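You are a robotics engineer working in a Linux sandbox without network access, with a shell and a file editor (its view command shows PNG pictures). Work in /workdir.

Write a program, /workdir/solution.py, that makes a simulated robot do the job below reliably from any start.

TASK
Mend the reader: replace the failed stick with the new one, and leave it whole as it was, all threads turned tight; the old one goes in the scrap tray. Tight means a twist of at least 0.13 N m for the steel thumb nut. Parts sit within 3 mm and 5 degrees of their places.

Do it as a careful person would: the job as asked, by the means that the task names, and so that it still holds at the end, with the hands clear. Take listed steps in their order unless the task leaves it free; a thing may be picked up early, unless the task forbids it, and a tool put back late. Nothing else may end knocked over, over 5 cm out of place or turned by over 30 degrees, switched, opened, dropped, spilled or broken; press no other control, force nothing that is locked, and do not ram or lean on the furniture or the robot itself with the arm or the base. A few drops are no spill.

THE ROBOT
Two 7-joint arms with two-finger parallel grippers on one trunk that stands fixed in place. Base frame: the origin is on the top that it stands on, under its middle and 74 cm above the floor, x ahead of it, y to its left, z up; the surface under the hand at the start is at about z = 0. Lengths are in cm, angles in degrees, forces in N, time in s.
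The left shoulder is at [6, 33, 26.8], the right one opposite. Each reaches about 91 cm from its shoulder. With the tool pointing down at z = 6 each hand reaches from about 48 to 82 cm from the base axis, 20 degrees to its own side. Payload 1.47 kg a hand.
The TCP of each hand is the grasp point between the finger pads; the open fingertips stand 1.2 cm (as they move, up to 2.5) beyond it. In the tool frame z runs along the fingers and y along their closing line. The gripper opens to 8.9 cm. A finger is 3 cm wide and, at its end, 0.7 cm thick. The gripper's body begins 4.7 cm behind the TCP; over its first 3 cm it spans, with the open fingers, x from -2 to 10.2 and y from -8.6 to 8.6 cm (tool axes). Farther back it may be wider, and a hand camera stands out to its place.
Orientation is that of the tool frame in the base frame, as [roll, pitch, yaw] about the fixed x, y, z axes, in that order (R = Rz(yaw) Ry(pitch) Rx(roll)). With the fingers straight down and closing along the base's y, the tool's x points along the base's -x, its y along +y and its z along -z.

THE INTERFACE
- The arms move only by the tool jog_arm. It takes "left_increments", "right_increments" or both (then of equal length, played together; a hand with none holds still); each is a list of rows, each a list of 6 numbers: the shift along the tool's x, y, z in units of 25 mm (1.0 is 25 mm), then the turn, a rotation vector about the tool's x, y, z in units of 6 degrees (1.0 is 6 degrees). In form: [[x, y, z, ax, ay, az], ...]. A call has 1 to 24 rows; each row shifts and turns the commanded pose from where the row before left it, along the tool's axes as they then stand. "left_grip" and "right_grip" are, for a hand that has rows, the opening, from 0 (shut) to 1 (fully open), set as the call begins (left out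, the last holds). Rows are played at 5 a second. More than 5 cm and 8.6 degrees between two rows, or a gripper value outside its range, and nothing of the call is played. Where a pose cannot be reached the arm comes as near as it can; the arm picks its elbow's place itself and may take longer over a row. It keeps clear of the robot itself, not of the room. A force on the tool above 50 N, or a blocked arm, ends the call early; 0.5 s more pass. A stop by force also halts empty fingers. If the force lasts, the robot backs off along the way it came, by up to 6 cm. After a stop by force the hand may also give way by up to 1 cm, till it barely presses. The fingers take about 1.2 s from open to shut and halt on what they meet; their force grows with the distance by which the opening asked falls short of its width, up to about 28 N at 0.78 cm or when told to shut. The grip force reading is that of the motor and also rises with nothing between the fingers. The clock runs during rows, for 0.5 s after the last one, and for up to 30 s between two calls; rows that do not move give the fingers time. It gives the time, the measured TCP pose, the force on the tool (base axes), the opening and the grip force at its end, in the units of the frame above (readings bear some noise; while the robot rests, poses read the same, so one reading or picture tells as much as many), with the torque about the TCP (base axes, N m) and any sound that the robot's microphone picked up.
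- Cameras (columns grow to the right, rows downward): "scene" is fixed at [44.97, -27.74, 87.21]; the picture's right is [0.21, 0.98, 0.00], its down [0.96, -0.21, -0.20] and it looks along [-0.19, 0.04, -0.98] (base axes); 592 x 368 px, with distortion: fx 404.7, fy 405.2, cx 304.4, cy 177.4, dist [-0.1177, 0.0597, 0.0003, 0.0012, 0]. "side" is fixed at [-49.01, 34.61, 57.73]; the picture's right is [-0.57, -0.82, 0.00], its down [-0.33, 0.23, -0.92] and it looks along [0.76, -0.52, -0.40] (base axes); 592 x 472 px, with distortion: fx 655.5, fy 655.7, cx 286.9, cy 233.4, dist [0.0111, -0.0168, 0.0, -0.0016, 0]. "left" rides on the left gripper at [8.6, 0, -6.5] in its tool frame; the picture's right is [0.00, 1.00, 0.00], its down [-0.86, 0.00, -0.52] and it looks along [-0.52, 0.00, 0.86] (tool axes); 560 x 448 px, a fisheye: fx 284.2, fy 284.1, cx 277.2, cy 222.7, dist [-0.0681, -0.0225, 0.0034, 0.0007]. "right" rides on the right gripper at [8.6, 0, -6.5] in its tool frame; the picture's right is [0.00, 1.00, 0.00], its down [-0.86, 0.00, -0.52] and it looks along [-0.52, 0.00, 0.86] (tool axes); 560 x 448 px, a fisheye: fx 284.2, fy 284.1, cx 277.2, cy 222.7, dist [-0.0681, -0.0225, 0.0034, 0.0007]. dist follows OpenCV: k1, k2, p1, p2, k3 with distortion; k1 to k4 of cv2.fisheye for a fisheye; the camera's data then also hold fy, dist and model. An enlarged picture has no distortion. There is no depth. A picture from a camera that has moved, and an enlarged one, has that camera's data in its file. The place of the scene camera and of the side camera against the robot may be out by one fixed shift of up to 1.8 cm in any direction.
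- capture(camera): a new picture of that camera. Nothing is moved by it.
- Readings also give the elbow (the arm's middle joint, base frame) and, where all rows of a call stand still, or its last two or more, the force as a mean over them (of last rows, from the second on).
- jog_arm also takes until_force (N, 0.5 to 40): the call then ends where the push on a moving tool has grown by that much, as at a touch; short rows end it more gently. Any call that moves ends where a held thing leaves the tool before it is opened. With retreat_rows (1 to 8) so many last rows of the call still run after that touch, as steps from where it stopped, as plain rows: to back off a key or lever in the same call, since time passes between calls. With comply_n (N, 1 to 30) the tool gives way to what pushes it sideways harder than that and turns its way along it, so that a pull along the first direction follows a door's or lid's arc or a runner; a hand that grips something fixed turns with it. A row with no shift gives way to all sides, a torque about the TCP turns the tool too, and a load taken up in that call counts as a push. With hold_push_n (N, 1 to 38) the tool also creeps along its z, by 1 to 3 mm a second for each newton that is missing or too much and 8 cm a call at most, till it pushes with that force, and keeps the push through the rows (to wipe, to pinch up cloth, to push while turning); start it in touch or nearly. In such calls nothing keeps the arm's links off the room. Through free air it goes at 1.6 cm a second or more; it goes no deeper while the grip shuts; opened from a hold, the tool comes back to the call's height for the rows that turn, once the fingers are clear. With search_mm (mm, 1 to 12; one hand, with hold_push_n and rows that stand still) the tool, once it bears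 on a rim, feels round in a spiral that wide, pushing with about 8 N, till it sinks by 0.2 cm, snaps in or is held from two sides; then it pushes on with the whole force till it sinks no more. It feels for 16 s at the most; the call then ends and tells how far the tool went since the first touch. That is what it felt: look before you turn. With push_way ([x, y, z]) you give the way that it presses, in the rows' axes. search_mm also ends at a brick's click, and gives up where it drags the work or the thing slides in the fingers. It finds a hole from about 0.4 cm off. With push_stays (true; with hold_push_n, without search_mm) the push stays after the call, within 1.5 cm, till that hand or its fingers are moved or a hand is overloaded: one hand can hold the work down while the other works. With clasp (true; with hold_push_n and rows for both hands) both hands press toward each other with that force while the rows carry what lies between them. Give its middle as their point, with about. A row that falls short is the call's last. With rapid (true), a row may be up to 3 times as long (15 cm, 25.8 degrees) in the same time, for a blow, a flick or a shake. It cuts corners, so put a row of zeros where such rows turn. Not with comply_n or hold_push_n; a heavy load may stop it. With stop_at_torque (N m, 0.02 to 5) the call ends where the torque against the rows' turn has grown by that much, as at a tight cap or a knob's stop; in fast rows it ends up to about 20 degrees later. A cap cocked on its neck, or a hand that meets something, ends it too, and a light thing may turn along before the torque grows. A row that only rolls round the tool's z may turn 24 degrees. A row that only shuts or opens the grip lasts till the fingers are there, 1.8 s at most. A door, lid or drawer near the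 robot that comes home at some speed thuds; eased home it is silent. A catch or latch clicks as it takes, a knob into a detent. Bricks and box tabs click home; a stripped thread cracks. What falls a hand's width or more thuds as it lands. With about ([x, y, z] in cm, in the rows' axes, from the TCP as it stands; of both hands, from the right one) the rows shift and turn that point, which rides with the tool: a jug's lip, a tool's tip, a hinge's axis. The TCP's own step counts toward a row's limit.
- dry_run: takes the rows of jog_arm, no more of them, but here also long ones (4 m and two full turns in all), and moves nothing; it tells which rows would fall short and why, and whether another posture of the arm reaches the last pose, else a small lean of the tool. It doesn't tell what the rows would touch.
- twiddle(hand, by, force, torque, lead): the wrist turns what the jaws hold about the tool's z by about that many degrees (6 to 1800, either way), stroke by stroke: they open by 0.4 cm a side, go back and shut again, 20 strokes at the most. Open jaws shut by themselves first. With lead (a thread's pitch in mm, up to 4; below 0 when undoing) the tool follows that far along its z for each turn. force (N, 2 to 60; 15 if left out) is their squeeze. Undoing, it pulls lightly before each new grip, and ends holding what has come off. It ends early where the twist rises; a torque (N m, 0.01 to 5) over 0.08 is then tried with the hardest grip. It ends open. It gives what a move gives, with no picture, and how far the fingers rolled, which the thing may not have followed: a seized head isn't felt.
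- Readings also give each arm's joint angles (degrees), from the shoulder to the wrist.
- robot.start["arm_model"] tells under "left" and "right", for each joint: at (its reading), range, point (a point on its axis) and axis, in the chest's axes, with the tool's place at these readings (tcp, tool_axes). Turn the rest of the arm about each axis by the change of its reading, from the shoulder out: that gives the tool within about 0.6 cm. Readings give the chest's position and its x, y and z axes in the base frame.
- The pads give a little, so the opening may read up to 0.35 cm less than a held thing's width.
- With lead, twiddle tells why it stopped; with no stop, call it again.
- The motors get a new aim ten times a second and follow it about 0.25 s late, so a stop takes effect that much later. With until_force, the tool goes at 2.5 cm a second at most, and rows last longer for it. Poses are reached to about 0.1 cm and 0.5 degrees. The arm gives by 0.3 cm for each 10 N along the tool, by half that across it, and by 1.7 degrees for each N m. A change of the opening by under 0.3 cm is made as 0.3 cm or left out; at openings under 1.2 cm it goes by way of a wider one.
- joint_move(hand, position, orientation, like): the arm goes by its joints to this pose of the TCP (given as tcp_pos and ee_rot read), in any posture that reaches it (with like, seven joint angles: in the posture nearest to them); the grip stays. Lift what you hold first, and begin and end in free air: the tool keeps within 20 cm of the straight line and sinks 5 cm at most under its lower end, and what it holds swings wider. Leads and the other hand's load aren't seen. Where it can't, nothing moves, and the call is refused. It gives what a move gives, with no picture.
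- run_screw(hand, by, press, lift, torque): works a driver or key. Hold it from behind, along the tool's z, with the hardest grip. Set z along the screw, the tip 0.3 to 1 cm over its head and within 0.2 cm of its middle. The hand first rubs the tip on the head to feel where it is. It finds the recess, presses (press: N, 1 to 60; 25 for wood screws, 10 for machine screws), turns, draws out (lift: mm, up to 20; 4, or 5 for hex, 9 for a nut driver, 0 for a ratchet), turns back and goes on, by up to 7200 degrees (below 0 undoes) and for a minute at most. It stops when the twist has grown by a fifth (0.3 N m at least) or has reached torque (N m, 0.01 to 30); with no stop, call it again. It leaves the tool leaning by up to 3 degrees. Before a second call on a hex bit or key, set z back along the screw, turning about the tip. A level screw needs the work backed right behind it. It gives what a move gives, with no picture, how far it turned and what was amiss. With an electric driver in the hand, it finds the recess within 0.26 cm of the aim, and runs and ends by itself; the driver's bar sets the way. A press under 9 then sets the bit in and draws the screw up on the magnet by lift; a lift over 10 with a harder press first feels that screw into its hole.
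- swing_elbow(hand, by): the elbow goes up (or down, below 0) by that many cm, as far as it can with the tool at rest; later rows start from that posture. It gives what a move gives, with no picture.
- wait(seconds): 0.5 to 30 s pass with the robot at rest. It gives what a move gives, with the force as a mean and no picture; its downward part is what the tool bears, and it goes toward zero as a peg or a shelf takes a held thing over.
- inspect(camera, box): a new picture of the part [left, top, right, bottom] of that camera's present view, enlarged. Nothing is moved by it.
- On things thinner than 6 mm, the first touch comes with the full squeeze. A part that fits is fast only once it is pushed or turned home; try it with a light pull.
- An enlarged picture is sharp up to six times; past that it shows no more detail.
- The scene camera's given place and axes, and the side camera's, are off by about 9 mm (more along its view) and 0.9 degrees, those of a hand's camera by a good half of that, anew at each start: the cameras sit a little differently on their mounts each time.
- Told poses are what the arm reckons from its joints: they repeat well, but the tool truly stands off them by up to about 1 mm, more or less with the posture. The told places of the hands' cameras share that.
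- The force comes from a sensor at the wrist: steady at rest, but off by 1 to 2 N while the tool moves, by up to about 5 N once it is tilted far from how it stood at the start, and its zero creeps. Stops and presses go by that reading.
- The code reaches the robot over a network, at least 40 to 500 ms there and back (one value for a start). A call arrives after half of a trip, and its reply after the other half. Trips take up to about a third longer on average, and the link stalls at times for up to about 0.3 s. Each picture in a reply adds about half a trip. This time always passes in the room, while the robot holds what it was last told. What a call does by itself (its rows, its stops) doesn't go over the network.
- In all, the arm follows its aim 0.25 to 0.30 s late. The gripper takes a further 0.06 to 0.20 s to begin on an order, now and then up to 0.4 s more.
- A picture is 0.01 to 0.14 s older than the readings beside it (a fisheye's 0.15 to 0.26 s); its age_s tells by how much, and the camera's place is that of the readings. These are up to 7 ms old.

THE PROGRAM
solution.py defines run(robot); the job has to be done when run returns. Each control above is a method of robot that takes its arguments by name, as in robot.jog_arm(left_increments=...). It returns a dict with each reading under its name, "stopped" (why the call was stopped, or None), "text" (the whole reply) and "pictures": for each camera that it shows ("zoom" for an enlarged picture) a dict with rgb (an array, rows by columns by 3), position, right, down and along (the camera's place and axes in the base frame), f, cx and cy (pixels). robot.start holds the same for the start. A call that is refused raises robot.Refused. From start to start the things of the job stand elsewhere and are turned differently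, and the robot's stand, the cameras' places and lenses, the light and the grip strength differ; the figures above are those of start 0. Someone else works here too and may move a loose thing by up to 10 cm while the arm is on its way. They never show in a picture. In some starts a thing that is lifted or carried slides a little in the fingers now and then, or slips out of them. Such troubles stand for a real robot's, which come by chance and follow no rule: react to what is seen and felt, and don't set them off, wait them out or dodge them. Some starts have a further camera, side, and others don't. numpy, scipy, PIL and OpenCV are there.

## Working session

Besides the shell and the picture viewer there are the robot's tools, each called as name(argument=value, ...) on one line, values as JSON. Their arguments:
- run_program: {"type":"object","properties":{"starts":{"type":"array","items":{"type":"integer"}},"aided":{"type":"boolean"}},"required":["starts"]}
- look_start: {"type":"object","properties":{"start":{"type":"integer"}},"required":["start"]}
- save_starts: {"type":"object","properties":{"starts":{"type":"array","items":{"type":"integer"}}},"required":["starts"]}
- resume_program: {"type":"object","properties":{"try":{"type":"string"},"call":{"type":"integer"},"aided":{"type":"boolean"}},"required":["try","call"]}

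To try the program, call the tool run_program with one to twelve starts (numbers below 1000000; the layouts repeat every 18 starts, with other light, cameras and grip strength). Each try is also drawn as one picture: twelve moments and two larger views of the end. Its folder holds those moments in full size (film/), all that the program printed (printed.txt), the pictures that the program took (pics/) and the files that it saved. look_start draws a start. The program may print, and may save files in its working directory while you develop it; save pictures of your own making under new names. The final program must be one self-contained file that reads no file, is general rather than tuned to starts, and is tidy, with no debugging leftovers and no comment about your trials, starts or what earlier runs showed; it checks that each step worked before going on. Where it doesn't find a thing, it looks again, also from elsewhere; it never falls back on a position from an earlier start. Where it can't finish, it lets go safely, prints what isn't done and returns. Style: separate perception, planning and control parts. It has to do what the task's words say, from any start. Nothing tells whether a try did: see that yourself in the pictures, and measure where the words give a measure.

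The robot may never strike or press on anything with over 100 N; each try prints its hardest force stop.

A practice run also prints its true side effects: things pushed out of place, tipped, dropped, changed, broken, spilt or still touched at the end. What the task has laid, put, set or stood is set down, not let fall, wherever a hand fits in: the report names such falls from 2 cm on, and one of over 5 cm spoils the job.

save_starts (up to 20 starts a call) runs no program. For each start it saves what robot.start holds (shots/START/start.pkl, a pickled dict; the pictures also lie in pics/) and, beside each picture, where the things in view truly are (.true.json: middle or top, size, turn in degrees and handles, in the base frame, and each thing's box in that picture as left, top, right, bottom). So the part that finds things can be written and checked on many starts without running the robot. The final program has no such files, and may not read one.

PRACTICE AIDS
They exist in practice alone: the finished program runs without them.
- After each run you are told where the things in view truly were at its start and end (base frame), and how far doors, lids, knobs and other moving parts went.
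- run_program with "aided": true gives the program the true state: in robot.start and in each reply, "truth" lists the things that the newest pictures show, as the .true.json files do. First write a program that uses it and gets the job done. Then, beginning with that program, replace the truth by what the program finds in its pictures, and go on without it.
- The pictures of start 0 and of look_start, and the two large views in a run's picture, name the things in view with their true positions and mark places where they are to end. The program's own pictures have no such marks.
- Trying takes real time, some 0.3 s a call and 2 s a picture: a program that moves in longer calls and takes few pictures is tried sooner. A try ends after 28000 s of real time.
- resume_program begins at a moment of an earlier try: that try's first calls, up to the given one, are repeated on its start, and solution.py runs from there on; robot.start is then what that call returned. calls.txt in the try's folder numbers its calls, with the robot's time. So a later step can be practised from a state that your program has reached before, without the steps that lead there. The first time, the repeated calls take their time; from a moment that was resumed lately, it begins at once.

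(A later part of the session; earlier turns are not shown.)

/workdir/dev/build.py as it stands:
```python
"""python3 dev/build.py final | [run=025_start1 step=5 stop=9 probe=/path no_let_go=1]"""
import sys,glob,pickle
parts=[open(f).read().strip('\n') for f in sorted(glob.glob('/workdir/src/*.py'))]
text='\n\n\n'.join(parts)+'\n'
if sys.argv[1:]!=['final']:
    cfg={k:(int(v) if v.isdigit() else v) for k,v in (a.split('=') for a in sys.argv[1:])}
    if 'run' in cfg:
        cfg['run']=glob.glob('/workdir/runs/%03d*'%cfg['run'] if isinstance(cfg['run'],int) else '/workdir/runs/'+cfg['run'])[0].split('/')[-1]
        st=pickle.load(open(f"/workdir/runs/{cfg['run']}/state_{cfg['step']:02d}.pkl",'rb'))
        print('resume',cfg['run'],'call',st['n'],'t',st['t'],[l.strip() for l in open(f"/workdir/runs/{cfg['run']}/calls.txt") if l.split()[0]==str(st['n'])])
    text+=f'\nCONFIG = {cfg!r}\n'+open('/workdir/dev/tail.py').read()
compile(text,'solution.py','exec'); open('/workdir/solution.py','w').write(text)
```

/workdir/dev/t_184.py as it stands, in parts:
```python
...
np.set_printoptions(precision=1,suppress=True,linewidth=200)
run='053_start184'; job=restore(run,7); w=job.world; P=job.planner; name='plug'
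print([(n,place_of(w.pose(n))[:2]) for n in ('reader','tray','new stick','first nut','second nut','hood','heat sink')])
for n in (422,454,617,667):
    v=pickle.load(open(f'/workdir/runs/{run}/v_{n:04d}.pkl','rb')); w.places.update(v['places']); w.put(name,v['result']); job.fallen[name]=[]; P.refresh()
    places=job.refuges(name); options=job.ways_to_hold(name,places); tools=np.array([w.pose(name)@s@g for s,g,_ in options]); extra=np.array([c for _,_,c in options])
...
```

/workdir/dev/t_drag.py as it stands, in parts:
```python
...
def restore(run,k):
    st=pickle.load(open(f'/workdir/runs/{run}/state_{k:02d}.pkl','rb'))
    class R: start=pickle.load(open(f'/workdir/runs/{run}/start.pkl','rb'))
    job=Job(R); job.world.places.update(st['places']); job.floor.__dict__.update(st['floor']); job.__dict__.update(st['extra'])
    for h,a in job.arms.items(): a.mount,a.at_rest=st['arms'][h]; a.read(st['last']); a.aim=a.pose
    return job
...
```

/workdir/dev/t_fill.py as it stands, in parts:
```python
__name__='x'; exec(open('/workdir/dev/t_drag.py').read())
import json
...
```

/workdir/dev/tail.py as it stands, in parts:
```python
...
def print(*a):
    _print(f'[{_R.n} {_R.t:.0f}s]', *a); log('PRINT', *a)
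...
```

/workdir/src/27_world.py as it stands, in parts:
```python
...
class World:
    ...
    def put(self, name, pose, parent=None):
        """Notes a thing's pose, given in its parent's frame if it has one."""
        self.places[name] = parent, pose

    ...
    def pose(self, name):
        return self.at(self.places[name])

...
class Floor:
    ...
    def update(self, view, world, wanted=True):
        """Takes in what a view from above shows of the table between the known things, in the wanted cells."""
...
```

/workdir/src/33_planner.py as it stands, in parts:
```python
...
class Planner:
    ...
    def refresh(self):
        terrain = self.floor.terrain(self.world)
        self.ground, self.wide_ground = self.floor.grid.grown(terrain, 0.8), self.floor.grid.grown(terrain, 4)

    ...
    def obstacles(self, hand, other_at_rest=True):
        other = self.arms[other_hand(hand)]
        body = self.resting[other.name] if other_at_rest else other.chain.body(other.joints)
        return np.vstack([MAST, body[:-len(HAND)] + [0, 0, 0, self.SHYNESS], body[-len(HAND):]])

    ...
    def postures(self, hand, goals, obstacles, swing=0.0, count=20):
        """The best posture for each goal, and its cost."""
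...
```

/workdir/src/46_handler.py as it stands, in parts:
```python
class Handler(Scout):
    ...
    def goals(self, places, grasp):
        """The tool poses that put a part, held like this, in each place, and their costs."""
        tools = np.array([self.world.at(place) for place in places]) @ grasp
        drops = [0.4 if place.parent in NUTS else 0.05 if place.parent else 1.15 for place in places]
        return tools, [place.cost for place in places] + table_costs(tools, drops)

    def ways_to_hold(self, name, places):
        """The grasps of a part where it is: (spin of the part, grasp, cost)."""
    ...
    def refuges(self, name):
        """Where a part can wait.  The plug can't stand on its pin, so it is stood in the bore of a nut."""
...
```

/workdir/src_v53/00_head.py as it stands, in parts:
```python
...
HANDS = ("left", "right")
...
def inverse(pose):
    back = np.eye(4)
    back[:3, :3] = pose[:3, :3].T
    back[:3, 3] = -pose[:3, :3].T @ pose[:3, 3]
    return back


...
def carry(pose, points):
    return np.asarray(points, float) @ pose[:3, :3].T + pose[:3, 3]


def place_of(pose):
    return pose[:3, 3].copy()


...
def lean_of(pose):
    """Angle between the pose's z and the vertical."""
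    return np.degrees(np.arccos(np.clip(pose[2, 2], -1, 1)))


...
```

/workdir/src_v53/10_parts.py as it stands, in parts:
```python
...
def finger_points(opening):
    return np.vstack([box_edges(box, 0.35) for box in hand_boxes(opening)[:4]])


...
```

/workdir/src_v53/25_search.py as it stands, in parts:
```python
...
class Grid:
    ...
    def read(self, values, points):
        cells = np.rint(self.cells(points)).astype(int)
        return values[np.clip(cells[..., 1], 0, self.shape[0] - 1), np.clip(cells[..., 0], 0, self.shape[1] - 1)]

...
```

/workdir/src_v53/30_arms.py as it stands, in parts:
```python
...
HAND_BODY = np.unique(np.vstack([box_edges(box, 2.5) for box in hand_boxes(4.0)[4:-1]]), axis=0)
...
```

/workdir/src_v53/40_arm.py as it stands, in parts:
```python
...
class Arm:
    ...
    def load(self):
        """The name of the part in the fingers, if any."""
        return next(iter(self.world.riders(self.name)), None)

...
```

View /workdir/dev/m.png

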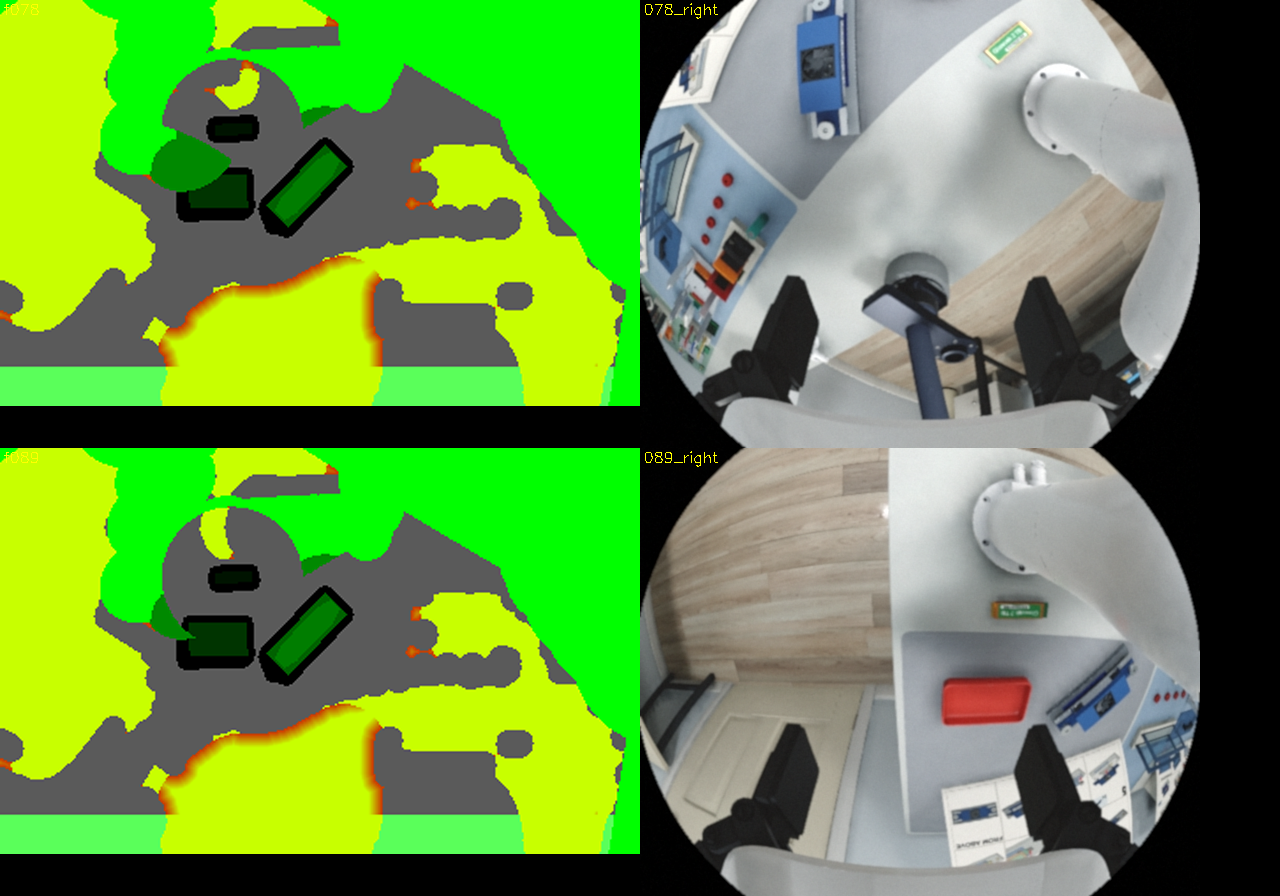

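```bash
cd /workdir && cat > dev/t_184b.py <<'EOF'
__name__='x'; exec(open('/workdir/dev/t_drag.py').read())
np.set_printoptions(precision=1,suppress=True,linewidth=200)
run='053_start184'; job=restore(run,7); w=job.world; P=job.planner; name='plug'
for n in (422,617):
    v=pickle.load(open(f'/workdir/runs/{run}/v_{n:04d}.pkl','rb')); w.places.update(v['places']); w.put(name,v['result']); job.fallen[name]=[]; P.refresh()
    places=job.refuges(name); options=job.ways_to_hold(name,places); tools=np.array([w.pose(name)@s@g for s,g,_ in options])
    cs=[P.postures(h,tools,P.obstacles(h))[1] for h in HANDS]; print(n,place_of(w.pose(name)))
    for k,(s,g,c) in enumerate(options):
        T,e=job.goals(places,g); gi=inverse(g)
        if 180-lean_of(tools[k])>20: print(f'pick {180-lean_of(tools[k]):4.0f} cam_z {tools[k][2,0]:5.2f} part_in_tool',carry(gi,(0,0,.61)),f'c {c:5.1f} L {cs[0][k]:5.1f} R {cs[1][k]:5.1f} | rel {180-lean_of(T[0]):4.0f} fing {carry(T[0],finger_points(2.0))[:,2].min():5.2f} body {carry(T[0],HAND_BODY)[:,2].min():5.2f}')
EOF
python3 dev/t_184b.py; sed -n 243,268p src/10_parts.py
```

```text
422 [ 20.6 -23.    0.8]
pick   45 cam_z  0.71 part_in_tool [-1.1  0.   2.1] c   7.6 L   4.0 R   0.9 | rel   45 fing -0.45 body -0.66
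pick   30 cam_z  0.50 part_in_tool [-1.1  0.   2.1] c   7.2 L   2.2 R   0.3 | rel   60 fing -0.81 body -4.47
pick   30 cam_z -0.50 part_in_tool [ 1.1 -0.   2.1] c   6.8 L   4.7 R   9.6 | rel  120 fing -0.90 body -13.36
pick   60 cam_z  0.87 part_in_tool [-1.1 -0.   2.1] c   8.2 L 111.3 R  30.9 | rel  150 fing -2.31 body -17.53
pick   45 cam_z  0.71 part_in_tool [-1.1 -0.   2.1] c   8.0 L 110.5 R  19.6 | rel  135 fing -1.72 body -14.81
pick   30 cam_z  0.50 part_in_tool [-1.1 -0.   2.1] c   7.0 L   4.9 R  10.4 | rel  120 fing -0.90 body -10.96
pick   30 cam_z -0.50 part_in_tool [1.1 0.  2.1] c   7.3 L   2.7 R   0.3 | rel   60 fing -0.81 body  0.97
617 [ 20.  -24.2   0.8]
pick   45 cam_z  0.70 part_in_tool [-1.1  0.   2.3] c   7.6 L   0.0 R   0.3 | rel   45 fing -0.35 body -0.55
pick   30 cam_z  0.50 part_in_tool [-1.1  0.   2.1] c   7.0 L   0.1 R   0.5 | rel   60 fing -0.81 body -4.47
pick   30 cam_z -0.50 part_in_tool [ 1.1 -0.   2.1] c   7.1 L  78.9 R 14795.5 | rel  120 fing -0.90 body -13.36
pick   60 cam_z  0.87 part_in_tool [-1.1 -0.   2.1] c   7.5 L 113.2 R 123.3 | rel  150 fing -2.31 body -17.53
pick   45 cam_z  0.71 part_in_tool [-1.1 -0.   2.1] c   7.2 L  97.1 R 1792.6 | rel  135 fing -1.72 body -14.81
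pick   30 cam_z  0.50 part_in_tool [-1.1 -0.   2.1] c   6.8 L  56.4 R 14634.0 | rel  120 fing -0.90 body -10.96
pick   30 cam_z -0.50 part_in_tool [1.1 0.  2.1] c   7.1 L   0.1 R   0.1 | rel   60 fing -0.81 body  0.97
def hand_boxes(opening):
    """The hand as boxes (x, y, z) in the tool frame: four for the fingers, four for their links and base, the rest."""
    tip, half = finger_reach(opening), opening / 2
    knuckle = 5.3 + 0.38 * opening
    boxes = [((-width, width), sorted((side * half, side * (half + thickness))), span)
             for width, thickness, span in ((1.6, 0.75, (tip - 4.7, tip)), (0.9, 1.6, (tip - 4.7, tip - 1.15)),
                                            (1.8, 2.2, (-5.0, tip - 3.8))) for side in (-1, 1)]
    return boxes + [((-1.8, 1.8), (-knuckle, knuckle), (-8.5, -4.0)),
                    ((-2.9, 2.9), (-5.2, 5.2), (-8.5, -4.7)),
                    ((-3.8, 3.8), (-5.3, 5.3), (-18.5, -8.5)),
                    ((-5.7, -3.4), (-2.2, 2.2), (-12.7, -8.5)),
                    ((3.8, 8.0), (-0.6, 0.6), (-14.0, -8.5)),
                    ((7.4, 11.2), (-1.8, 1.8), (-10.5, -6.8)),
                    ((-3.9, 3.9), (-3.9, 3.9), (-29.5, -18.5))]


def hand_solids(tool, opening):
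    return [Solid.box(*box).moved(tool) for box in hand_boxes(opening)]


def box_edges(box, spacing):
    """Points along a box's edges."""
    axes = [np.linspace(low, high, int((high - low) / spacing) + 2) for low, high in box]
    grid = np.array(list(itertools.product(*axes)))
    return grid[sum(np.isin(grid[:, k], box[k]) * 1 for k in range(3)) >= 2]
```

```bash
cd /workdir && wc -l src/*.py && python3 dev/undefined.py && diff -r src_v53 src | head -200
```

```text
   176 src/00_head.py
   275 src/10_parts.py
   250 src/20_vision.py
   243 src/25_search.py
   139 src/27_world.py
    99 src/30_arms.py
   298 src/33_planner.py
   197 src/36_grasps.py
   277 src/40_arm.py
   232 src/43_scout.py
   309 src/46_handler.py
   404 src/50_job.py
  2899 total
undefined {}
attrs set()
unused []
long lines []
diff -r src_v53/27_world.py src/27_world.py
73,74c73,74
<     def update(self, view, world):
<         """Takes in what an overhead view shows of the table between the known things."""
---
>     def update(self, view, world, wanted=True):
>         """Takes in what a view from above shows of the table between the known things, in the wanted cells."""
89a90
>         seen, shown = seen & wanted, shown & wanted
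107a109,111
> 
>     def unseen_round(self, place, radius):
>         return np.isnan(self.heights) & (np.linalg.norm(self.grid.points() - place * [1, 1, 0], axis=2) < radius)
diff -r src_v53/36_grasps.py src/36_grasps.py
52,53c52,53
<                                             (0, -1.1, 1.1), (0.55, 0.35, 0.2, 0))))     # across the pad, and up it
<     spot_costs = 0.5 * np.abs(spots[:, :2]).sum(1) + 4 * tightness(spots[:, 2], 0.45, 0)
---
>                                             (0.55, 0.35, 0.2, 0))))                                 # up the pad
>     spot_costs = 0.5 * np.abs(spots[:, 0]) + 4 * tightness(spots[:, 1], 0.45, 0)
63c63
<     for spin, azimuth, tilt in headings:
---
>     for (spin, azimuth, tilt), across in itertools.product(headings, (0, -1.1, 1.1)):
67c67
<             grasps = np.array([shift(along, 0, waist) @ heading @ shift(x, 0, up - tip) for along, x, up in spots])
---
>             grasps = np.array([shift(along, 0, waist) @ heading @ shift(across, 0, up - tip) for along, up in spots])
69c69
<             costs = spot_costs + random.uniform(0, 0.7, len(gaps))
---
>             costs = spot_costs + abs(across) / 2 + random.uniform(0, 0.7, len(gaps))
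131c131
<         return np.unique(np.vstack([fingers, body]), axis=0)
---
>         return np.unique(np.vstack([fingers, body, body * [1, 0, 0]]), axis=0)
diff -r src_v53/43_scout.py src/43_scout.py
188a189,196
>     def map_round(self, name):
>         """Looks with a hand at the table round a part, where the robot hides it from the overhead camera."""
>         place, reader = place_of(self.world.pose(name)), place_of(self.world.pose("reader"))
>         for share in (0.3, 0, 0.6):
>             if self.floor.unseen_round(place, 8).any():
>                 for arm, _ in self.tour([place + share * (reader - place)], 24):
>                     self.floor.update(self.view(arm), self.world, self.floor.unseen_round(place, 16))
> 
diff -r src_v53/46_handler.py src/46_handler.py
6c6
<     HOVER = 4.5     # how far over its work a hand stops to look
---
>     HOVER, LOAD_HOVER = 4.5, 3.0    # how far over its work a hand stops to look, empty and with a load
8a9,12
>     def __init__(self, robot):
>         super().__init__(robot)
>         self.half_turns = collections.Counter()     # how often running each part was laid on its side
> 
12c16
<         drops = [0.05 if place.parent else 1.15 for place in places]
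---
>         drops = [0.4 if place.parent in NUTS else 0.05 if place.parent else 1.15 for place in places]
72a77
>         self.half_turns[name] = 0 if place.parent or topples else self.half_turns[name] + 1
104a110,115
>     def beside(self, arm, tool):
>         """A tool pose to one side of this one, from which the camera sees past a long load."""
>         offsets = np.array(list(itertools.product((0, -5, 5), (-7, 7))))
>         sides = [self.planner.cleared(arm.name, lifted(tool @ shift(*offset), tool[2, 3])) for offset in offsets]
>         return sides[self.planner.choose_goal(arm.name, sides, np.abs(offsets[:, 0]) / 3)]
> 
108d118
<         long_part = SHAPES[name].radius > 6
112,118c122,125
<             place, hover = places[index], raised(tools[index], 3.0)
<             if place.parent and long_part:      # it would hide its place
<                 offsets = np.array(list(itertools.product((0, -5, 5), (-7, 7))))
<                 sides = np.array([self.planner.cleared(arm.name, hover @ shift(*offset)) for offset in offsets])
<                 hover = sides[self.planner.choose_goal(arm.name, sides, np.abs(offsets[:, 0]) / 3)]
<             focus = world.at(place) if place.parent == "reader" and not long_part else None
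<             arrived = self.travel(arm, hover, tools[index], swing)
---
>             place, hover = places[index], raised(tools[index], self.LOAD_HOVER)
>             hides_place = place.parent and SHAPES[name].radius > 6
>             focus = world.at(place) if place.parent == "reader" and not hides_place else None
>             arrived = self.travel(arm, self.beside(arm, hover) if hides_place else hover, tools[index], swing)
121c128,130
<                 return place
---
>                 hover = raised(self.tool_for(arm, world.at(place)), self.LOAD_HOVER)
>                 if not hides_place or self.follow(arm, self.planner.route(arm.name, hover, hover)[0]):
>                     return place
207,208c216,218
<         costs = self.planner.ease_of([spot @ shift(-2, 0, 2.5) @ pointing_down(0, -45) for spot in spots])
<         return [Place(None, spots[k] @ aslant(name, -lean) @ turn(z=spin), costs[k] / 2 + lean / 18)
---
>         costs = self.planner.ease_of([spot @ shift(-2, 0, 2.6) @ pointing_down(0, -60) for spot in spots])
>         costs = (costs - costs.min()) / 2 + 4 * min(self.half_turns[name], 2)
>         return [Place(None, spots[k] @ aslant(name, -lean) @ turn(z=spin), costs[k] + lean / 18)
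212a223
>         self.map_round(name)
```

```bash
cd /workdir && cat src/36_grasps.py
```

```text
Grasp = collections.namedtuple("Grasp", "height width opening back tilts")
NUT_GRASP = Grasp(height=0.33, width=2.1, opening=3.2, back=0.0, tilts=(0,))
STICK_GRASP = Grasp(height=0.18, width=2.2, opening=3.2, back=0.0, tilts=(0, -14, 14))
GRASPS = {"hood": Grasp(height=1.1, width=4.8, opening=6.2, back=0.0, tilts=(0, -18, 18)),
          "heat sink": Grasp(height=0.25, width=4.4, opening=6.0, back=0.0, tilts=(0, -14, 14)),
          "plug": Grasp(height=0.22, width=1.47, opening=2.6, back=0.35, tilts=(0, -15, 15)),
          "first nut": NUT_GRASP, "second nut": NUT_GRASP, "old stick": STICK_GRASP, "new stick": STICK_GRASP}
FINGER_HALF_WIDTH = 1.5


def grasp_pose(grasp, azimuth, tilt):
    """The tool in a part's frame: jaws across the azimuth, the fingers' lowest corner at the grasp's height."""
    height = grasp.height + FINGER_HALF_WIDTH * np.sin(np.radians(abs(tilt)))
    return shift(-grasp.back, 0, height) @ pointing_down(azimuth, tilt) @ shift(z=-finger_reach(grasp.width))


def grasps_of(name, azimuths=(0, 180)):
    """The ways to hold a part, each with a cost."""
    grasp = GRASPS[name]
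    return [(grasp_pose(grasp, azimuth, tilt), 1.0 * (tilt != 0) + abs(wrap(2 * azimuth)) / 100)
            for azimuth in azimuths for tilt in grasp.tilts]


def plug_grasps():
    """Ways to hold the plug in its hole, the open fingers clear of the stick: (tool, opening, cost)."""
    opening, stick = GRASPS["plug"].opening, SHAPES["old stick"].solids[0].moved(SEATS["old stick"])
    options = [(SEATS["plug"] @ turn(z=yaw) @ shift(-back) @ pose, opening, cost + abs(yaw) / 40 + back)
               for yaw, back in ((0, 0), *itertools.product((-25, 25), (0, 0.56))) for pose, cost in grasps_of("plug")]
    return [option for option in options if stick.distance(carry(option[0], finger_points(opening))).min() > 0.1]


def table_costs(tools, drops):
    """The cost of each tool pose for meeting the table, which may stop the fingers short by so much."""
    def lowest(points):
        return (tools[:, 2, :3] @ points.T).min(1) + tools[:, 2, 3]

    fingers = lowest(finger_points(2.0))
    return 100 * ((lowest(HAND_BODY) < 0.8) | (fingers < -np.array(drops))) + 3 * ramp(fingers, 0, -1)


def fallen_grasps(name, pose, solids, random):
    """The ways to hold a part that lies anyhow among these solids: (spin of the part, grasp, cost)."""
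    grasp, shape = GRASPS[name], SHAPES[name]
    if shape.repeat:
        headings = list(itertools.product((0,), (0, 180), (0, -15, 15, -30, 30)))
    else:
        level = np.degrees(np.arctan2(pose[2, 1], pose[2, 0]))
        headings = list(itertools.product(level + np.arange(0, 360, 30), (0,), range(-180, 180, 15)))
    spots = np.array(list(itertools.product(np.linspace(-2.2, 2.2, 5) if shape.repeat else (0,),   # along the part
                                            (0.55, 0.35, 0.2, 0))))                                 # up the pad
    spot_costs = 0.5 * np.abs(spots[:, 0]) + 4 * tightness(spots[:, 1], 0.45, 0)
    waist, tip = shape.corners()[:, 2].max() / 2, finger_reach(grasp.width)
    fingers = np.vstack([finger_points(grasp.opening), finger_points(grasp.width)])
    fingers = fingers[fingers[:, 2] > tip - 3]

    def room(tools, points):
        points = np.einsum("nij,pj->npi", tools[:, :3, :3], points) + tools[:, None, :3, 3]
        return np.min([points[..., 2]] + [solid.distance(points) for solid in solids], axis=(0, 2))

    options = []
    for (spin, azimuth, tilt), across in itertools.product(headings, (0, -1.1, 1.1)):
        frame, heading = pose @ turn(z=spin), pointing_down(azimuth, tilt)
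        lean, roll = 180 - lean_of(frame @ heading), abs(frame[2, 1])
        if lean < 66 and roll < 0.65:
            grasps = np.array([shift(along, 0, waist) @ heading @ shift(across, 0, up - tip) for along, up in spots])
            gaps = np.minimum(room(frame @ grasps, fingers), room(frame @ grasps, HAND_BODY) - 0.6)
            costs = spot_costs + abs(across) / 2 + random.uniform(0, 0.7, len(gaps))
            costs += 3 * tightness(gaps, 0.35, 0.05) + 100 * (gaps < 0.05)
            if costs.min() < 100:
                options.append((turn(z=spin), grasps[costs.argmin()],
                                costs.min() + lean / 60 + 2 * roll + abs(tilt) / 30 * bool(shape.repeat)))
    if not options:
        raise Unreachable(f"the fingers can't get at the {name} where it lies")
    return options


def presses(spot, sides, tilts, solids=SHAPES["reader"].solids[1:]):
    """Ways to put shut fingers on a spot among solids, the wrist leaning to a side: (tool, opening, cost)."""
    tip = np.array([(x, y, finger_reach(0)) for x in (-FINGER_HALF_WIDTH, FINGER_HALF_WIDTH) for y in (-0.7, 0.7)])
    fingers, options = finger_points(0), []
    for side, tilt, azimuth in itertools.product(sides, tilts, range(0, 360, 45)):
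        pose = turn(z=side) @ turn(y=tilt) @ pointing_down(azimuth)
        corners = carry(pose, tip)
        lowest = corners[corners[:, 2] < corners[:, 2].min() + 0.01].mean(0)
        pose = shift(*(spot - lowest)) @ pose
        if min(solid.distance(carry(pose, fingers)).min() for solid in solids) > 0.25:
            options.append((pose, 0.0, (tilt - tilts[0]) / 30 + 0.4 * (azimuth % 90 != 0)))
    return options


def stick_presses():
    """Ways to hold the reader down by its stick, leaning away from the plug."""
    top = SEATS["old stick"][2, 3] + STICK_HEIGHT
    return [(pose, opening, cost + tipping) for x, tipping in ((1.0, 0), (1.8, 0.5), (2.9, 2))
            for pose, opening, cost in presses((x, 0, top), (-70, -35, 0, 35, 70), (18, 27, 36))]


def top_presses(spot, tilts, solids):
    """Ways to press on a spot, upright if that can be."""
    leaning = presses(spot, range(0, 360, 45), tilts, solids)
    return presses(spot, (0,), (0,), solids) + [(pose, opening, cost + 1.5) for pose, opening, cost in leaning]


def plug_presses():
    """Ways to press on the plug's head."""
    return top_presses(carry(SEATS["plug"], (0, 0, PLUG_HEIGHT + PLUG_PROUD)), (12,), SHAPES["reader"].solids)


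def plate_presses():
    """Ways to hold the reader down by a corner of its plate, leaning away from the bay."""
    return [press for end, edge in itertools.product((-1, 1), (-1, 1))
            for press in presses((8.5 * end, 2.2 * edge, PLATE_TOP),
                                 edge * (90 - end * np.array([0, 45, 90])), (10, 20, 30))]


class Parking:
    """Finds places on the bare table for the parts that come off."""

    def __init__(self, arms, world, floor):
        self.world, self.floor = world, floor
        self.shoulders = np.array([arm.chain.shoulder[:2] for arm in arms.values()])

    @staticmethod
    def footprint(name):
        reach = GRASPS[name].opening / 2 + 1.2
        fingers = box_edges(((-1.6, 1.6), (-reach, reach), (0, 0)), 1.5)
        corners = SHAPES[name].corners()
        body = box_edges([(low, high) for low, high in zip(corners.min(0), corners.max(0) * [1, 1, 0])], 1.5)
        return np.unique(np.vstack([fingers, body, body * [1, 0, 0]]), axis=0)

    def cramped(self, name, poses):
        """Whether something stands where the fingers would be, for a part at each of these poses."""
        terrain, footprint = self.floor.terrain(self.world, [name]), 1.15 * self.footprint(name)
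        return np.array([self.floor.grid.read(terrain, carry(pose, footprint)).any() for pose in poses])

    def lies_free(self, name):
        """Whether a part lies flat on the table, with room for the fingers round it."""
        pose = self.world.pose(name)
        return name != "plug" and lean_of(pose) < 8 and pose[2, 3] < 0.3 and not self.cramped(name, [pose])[0]

    def drags(self, name):
        """Shifts that draw a loose part out into the open, and their costs."""
        grid, solids, pose = self.floor.grid, self.world.solids(without=[name]), self.world.pose(name)
        points = carry(pose, np.vstack([SHAPES[name].points, SHAPES[name].corners()]))
        ways = np.array([(x, y, 0) for length in (4, 7, 10) for x, y in polygon(0, 0, length, 12)])
        shifts = np.array([shift(*way) for way in ways])
        paths = points + np.array([0, 0.1, 0.3, 0.5, 0.75, 1])[:, None, None, None] * ways[:, None]
        gaps = np.min([solid.distance(paths) for solid in solids], axis=(0, 3))
        pushes = (gaps < np.minimum(gaps[0], 0.3) - 0.15).any(0) | grid.read(self.floor.clutter, paths[3:]).any((0, 2))
        room = grid.read(self.floor.depth(self.floor.terrain(self.world, [name]) == 0), paths[-1]).min(1)
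        return shifts, 100 * pushes + 2 * tightness(room, 3, 0) + 8 * self.cramped(name, shifts @ levelled(pose))

    def ranked(self, name, blocked):
        """All poses with room for the part, the best first, and their costs."""
        grid, reader = self.floor.grid, self.world.pose("reader")
        room, seen_room = self.floor.depth(blocked == 0), self.floor.depth((blocked == 0) & self.floor.known)
        places = Grid(place_of(reader) - 38, place_of(reader) + 38, 1.5).points().reshape(-1, 3)
        places = places[grid.read(room, places) > 2]
        reach = np.linalg.norm(places[:, None, :2] - self.shoulders, axis=2)
        way_there, holder = np.linspace(place_of(reader), places, 30), self.world.parent(name)
        own_reach = reach[:, [HANDS.index(holder)]] if holder in HANDS else reach
        shared = 4 if name in NUTS else 1   # either hand may bring the plug to a nut
        far = (0.05 * np.linalg.norm(places - place_of(reader), axis=1)
               + 3 * grid.read(self.floor.clutter, way_there).any(0)                        # not behind other things
               + 2 * (tightness(own_reach, 28, 20) + tightness(own_reach, 60, 70)).min(1)   # easy for one hand
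               + shared * (tightness(reach, 24, 14) + tightness(reach, 60, 74)).max(1)      # and better for both
               + 2 * tightness(np.linalg.norm(places, axis=1), 20, 12))                     # away from the trunk
        poses, costs = [], []
        for yaw in range(-180, 180, 15 if SHAPES[name].repeat else 60):
            rotation = turn(z=yaw_of(reader) + yaw)
            footprints = places[:, None] + carry(rotation, self.footprint(name))
            fits, gap = grid.read(room, footprints).min(1) > 0.7, grid.read(seen_room, footprints).min(1)
            poses += [shift(*place) @ rotation for place in places[fits]]
            costs += list((far + 2 * tightness(gap, 3, 0.7) + abs(yaw) / 300)[fits])
        if not poses:
            raise Failure(f"there is no room to put the {name} down")
        order = np.argsort(costs)
        return np.array(poses)[order], np.array(costs)[order]

    def places(self, name, count=50):
        """A spread of good places for a part that leave room for the covers still to come off."""
        floor = self.floor
        blocked = (floor.clutter | (floor.terrain(self.world) > 0)).astype(np.float32)
        blocked[:, floor.grid.xs < 0] = blocked[[0, -1]] = blocked[:, -1] = 1     # the table may end behind the trunk
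        for later in ("heat sink", "hood"):
            if later != name and self.world.parent(later) == "reader":
                best = self.ranked(later, blocked)[0][0]
                floor.grid.fill(blocked, carry(best, 1.08 * SHAPES[later].corners()), 1)
        poses, costs = self.ranked(name, blocked)
        chosen, left = [], np.ones(len(poses), bool)
        while left.any() and len(chosen) < count:
            chosen.append(left.argmax())
            offsets = poses - poses[chosen[-1]]
            left &= (np.linalg.norm(offsets[:, :2, 3], axis=1) > 5) | (np.linalg.norm(offsets[:, :2, 0], axis=1) > 0.7)
        return [Place(None, poses[k], costs[k] - costs[0]) for k in chosen]
```

```bash
cd /workdir && cp -r src src_v54 && python3 dev/build.py stop=99 && wc -l solution.py && python3 -c "
import ast;ast.parse(open('solution.py').read());print('ok')"
```

```text
3081 solution.py
ok
```

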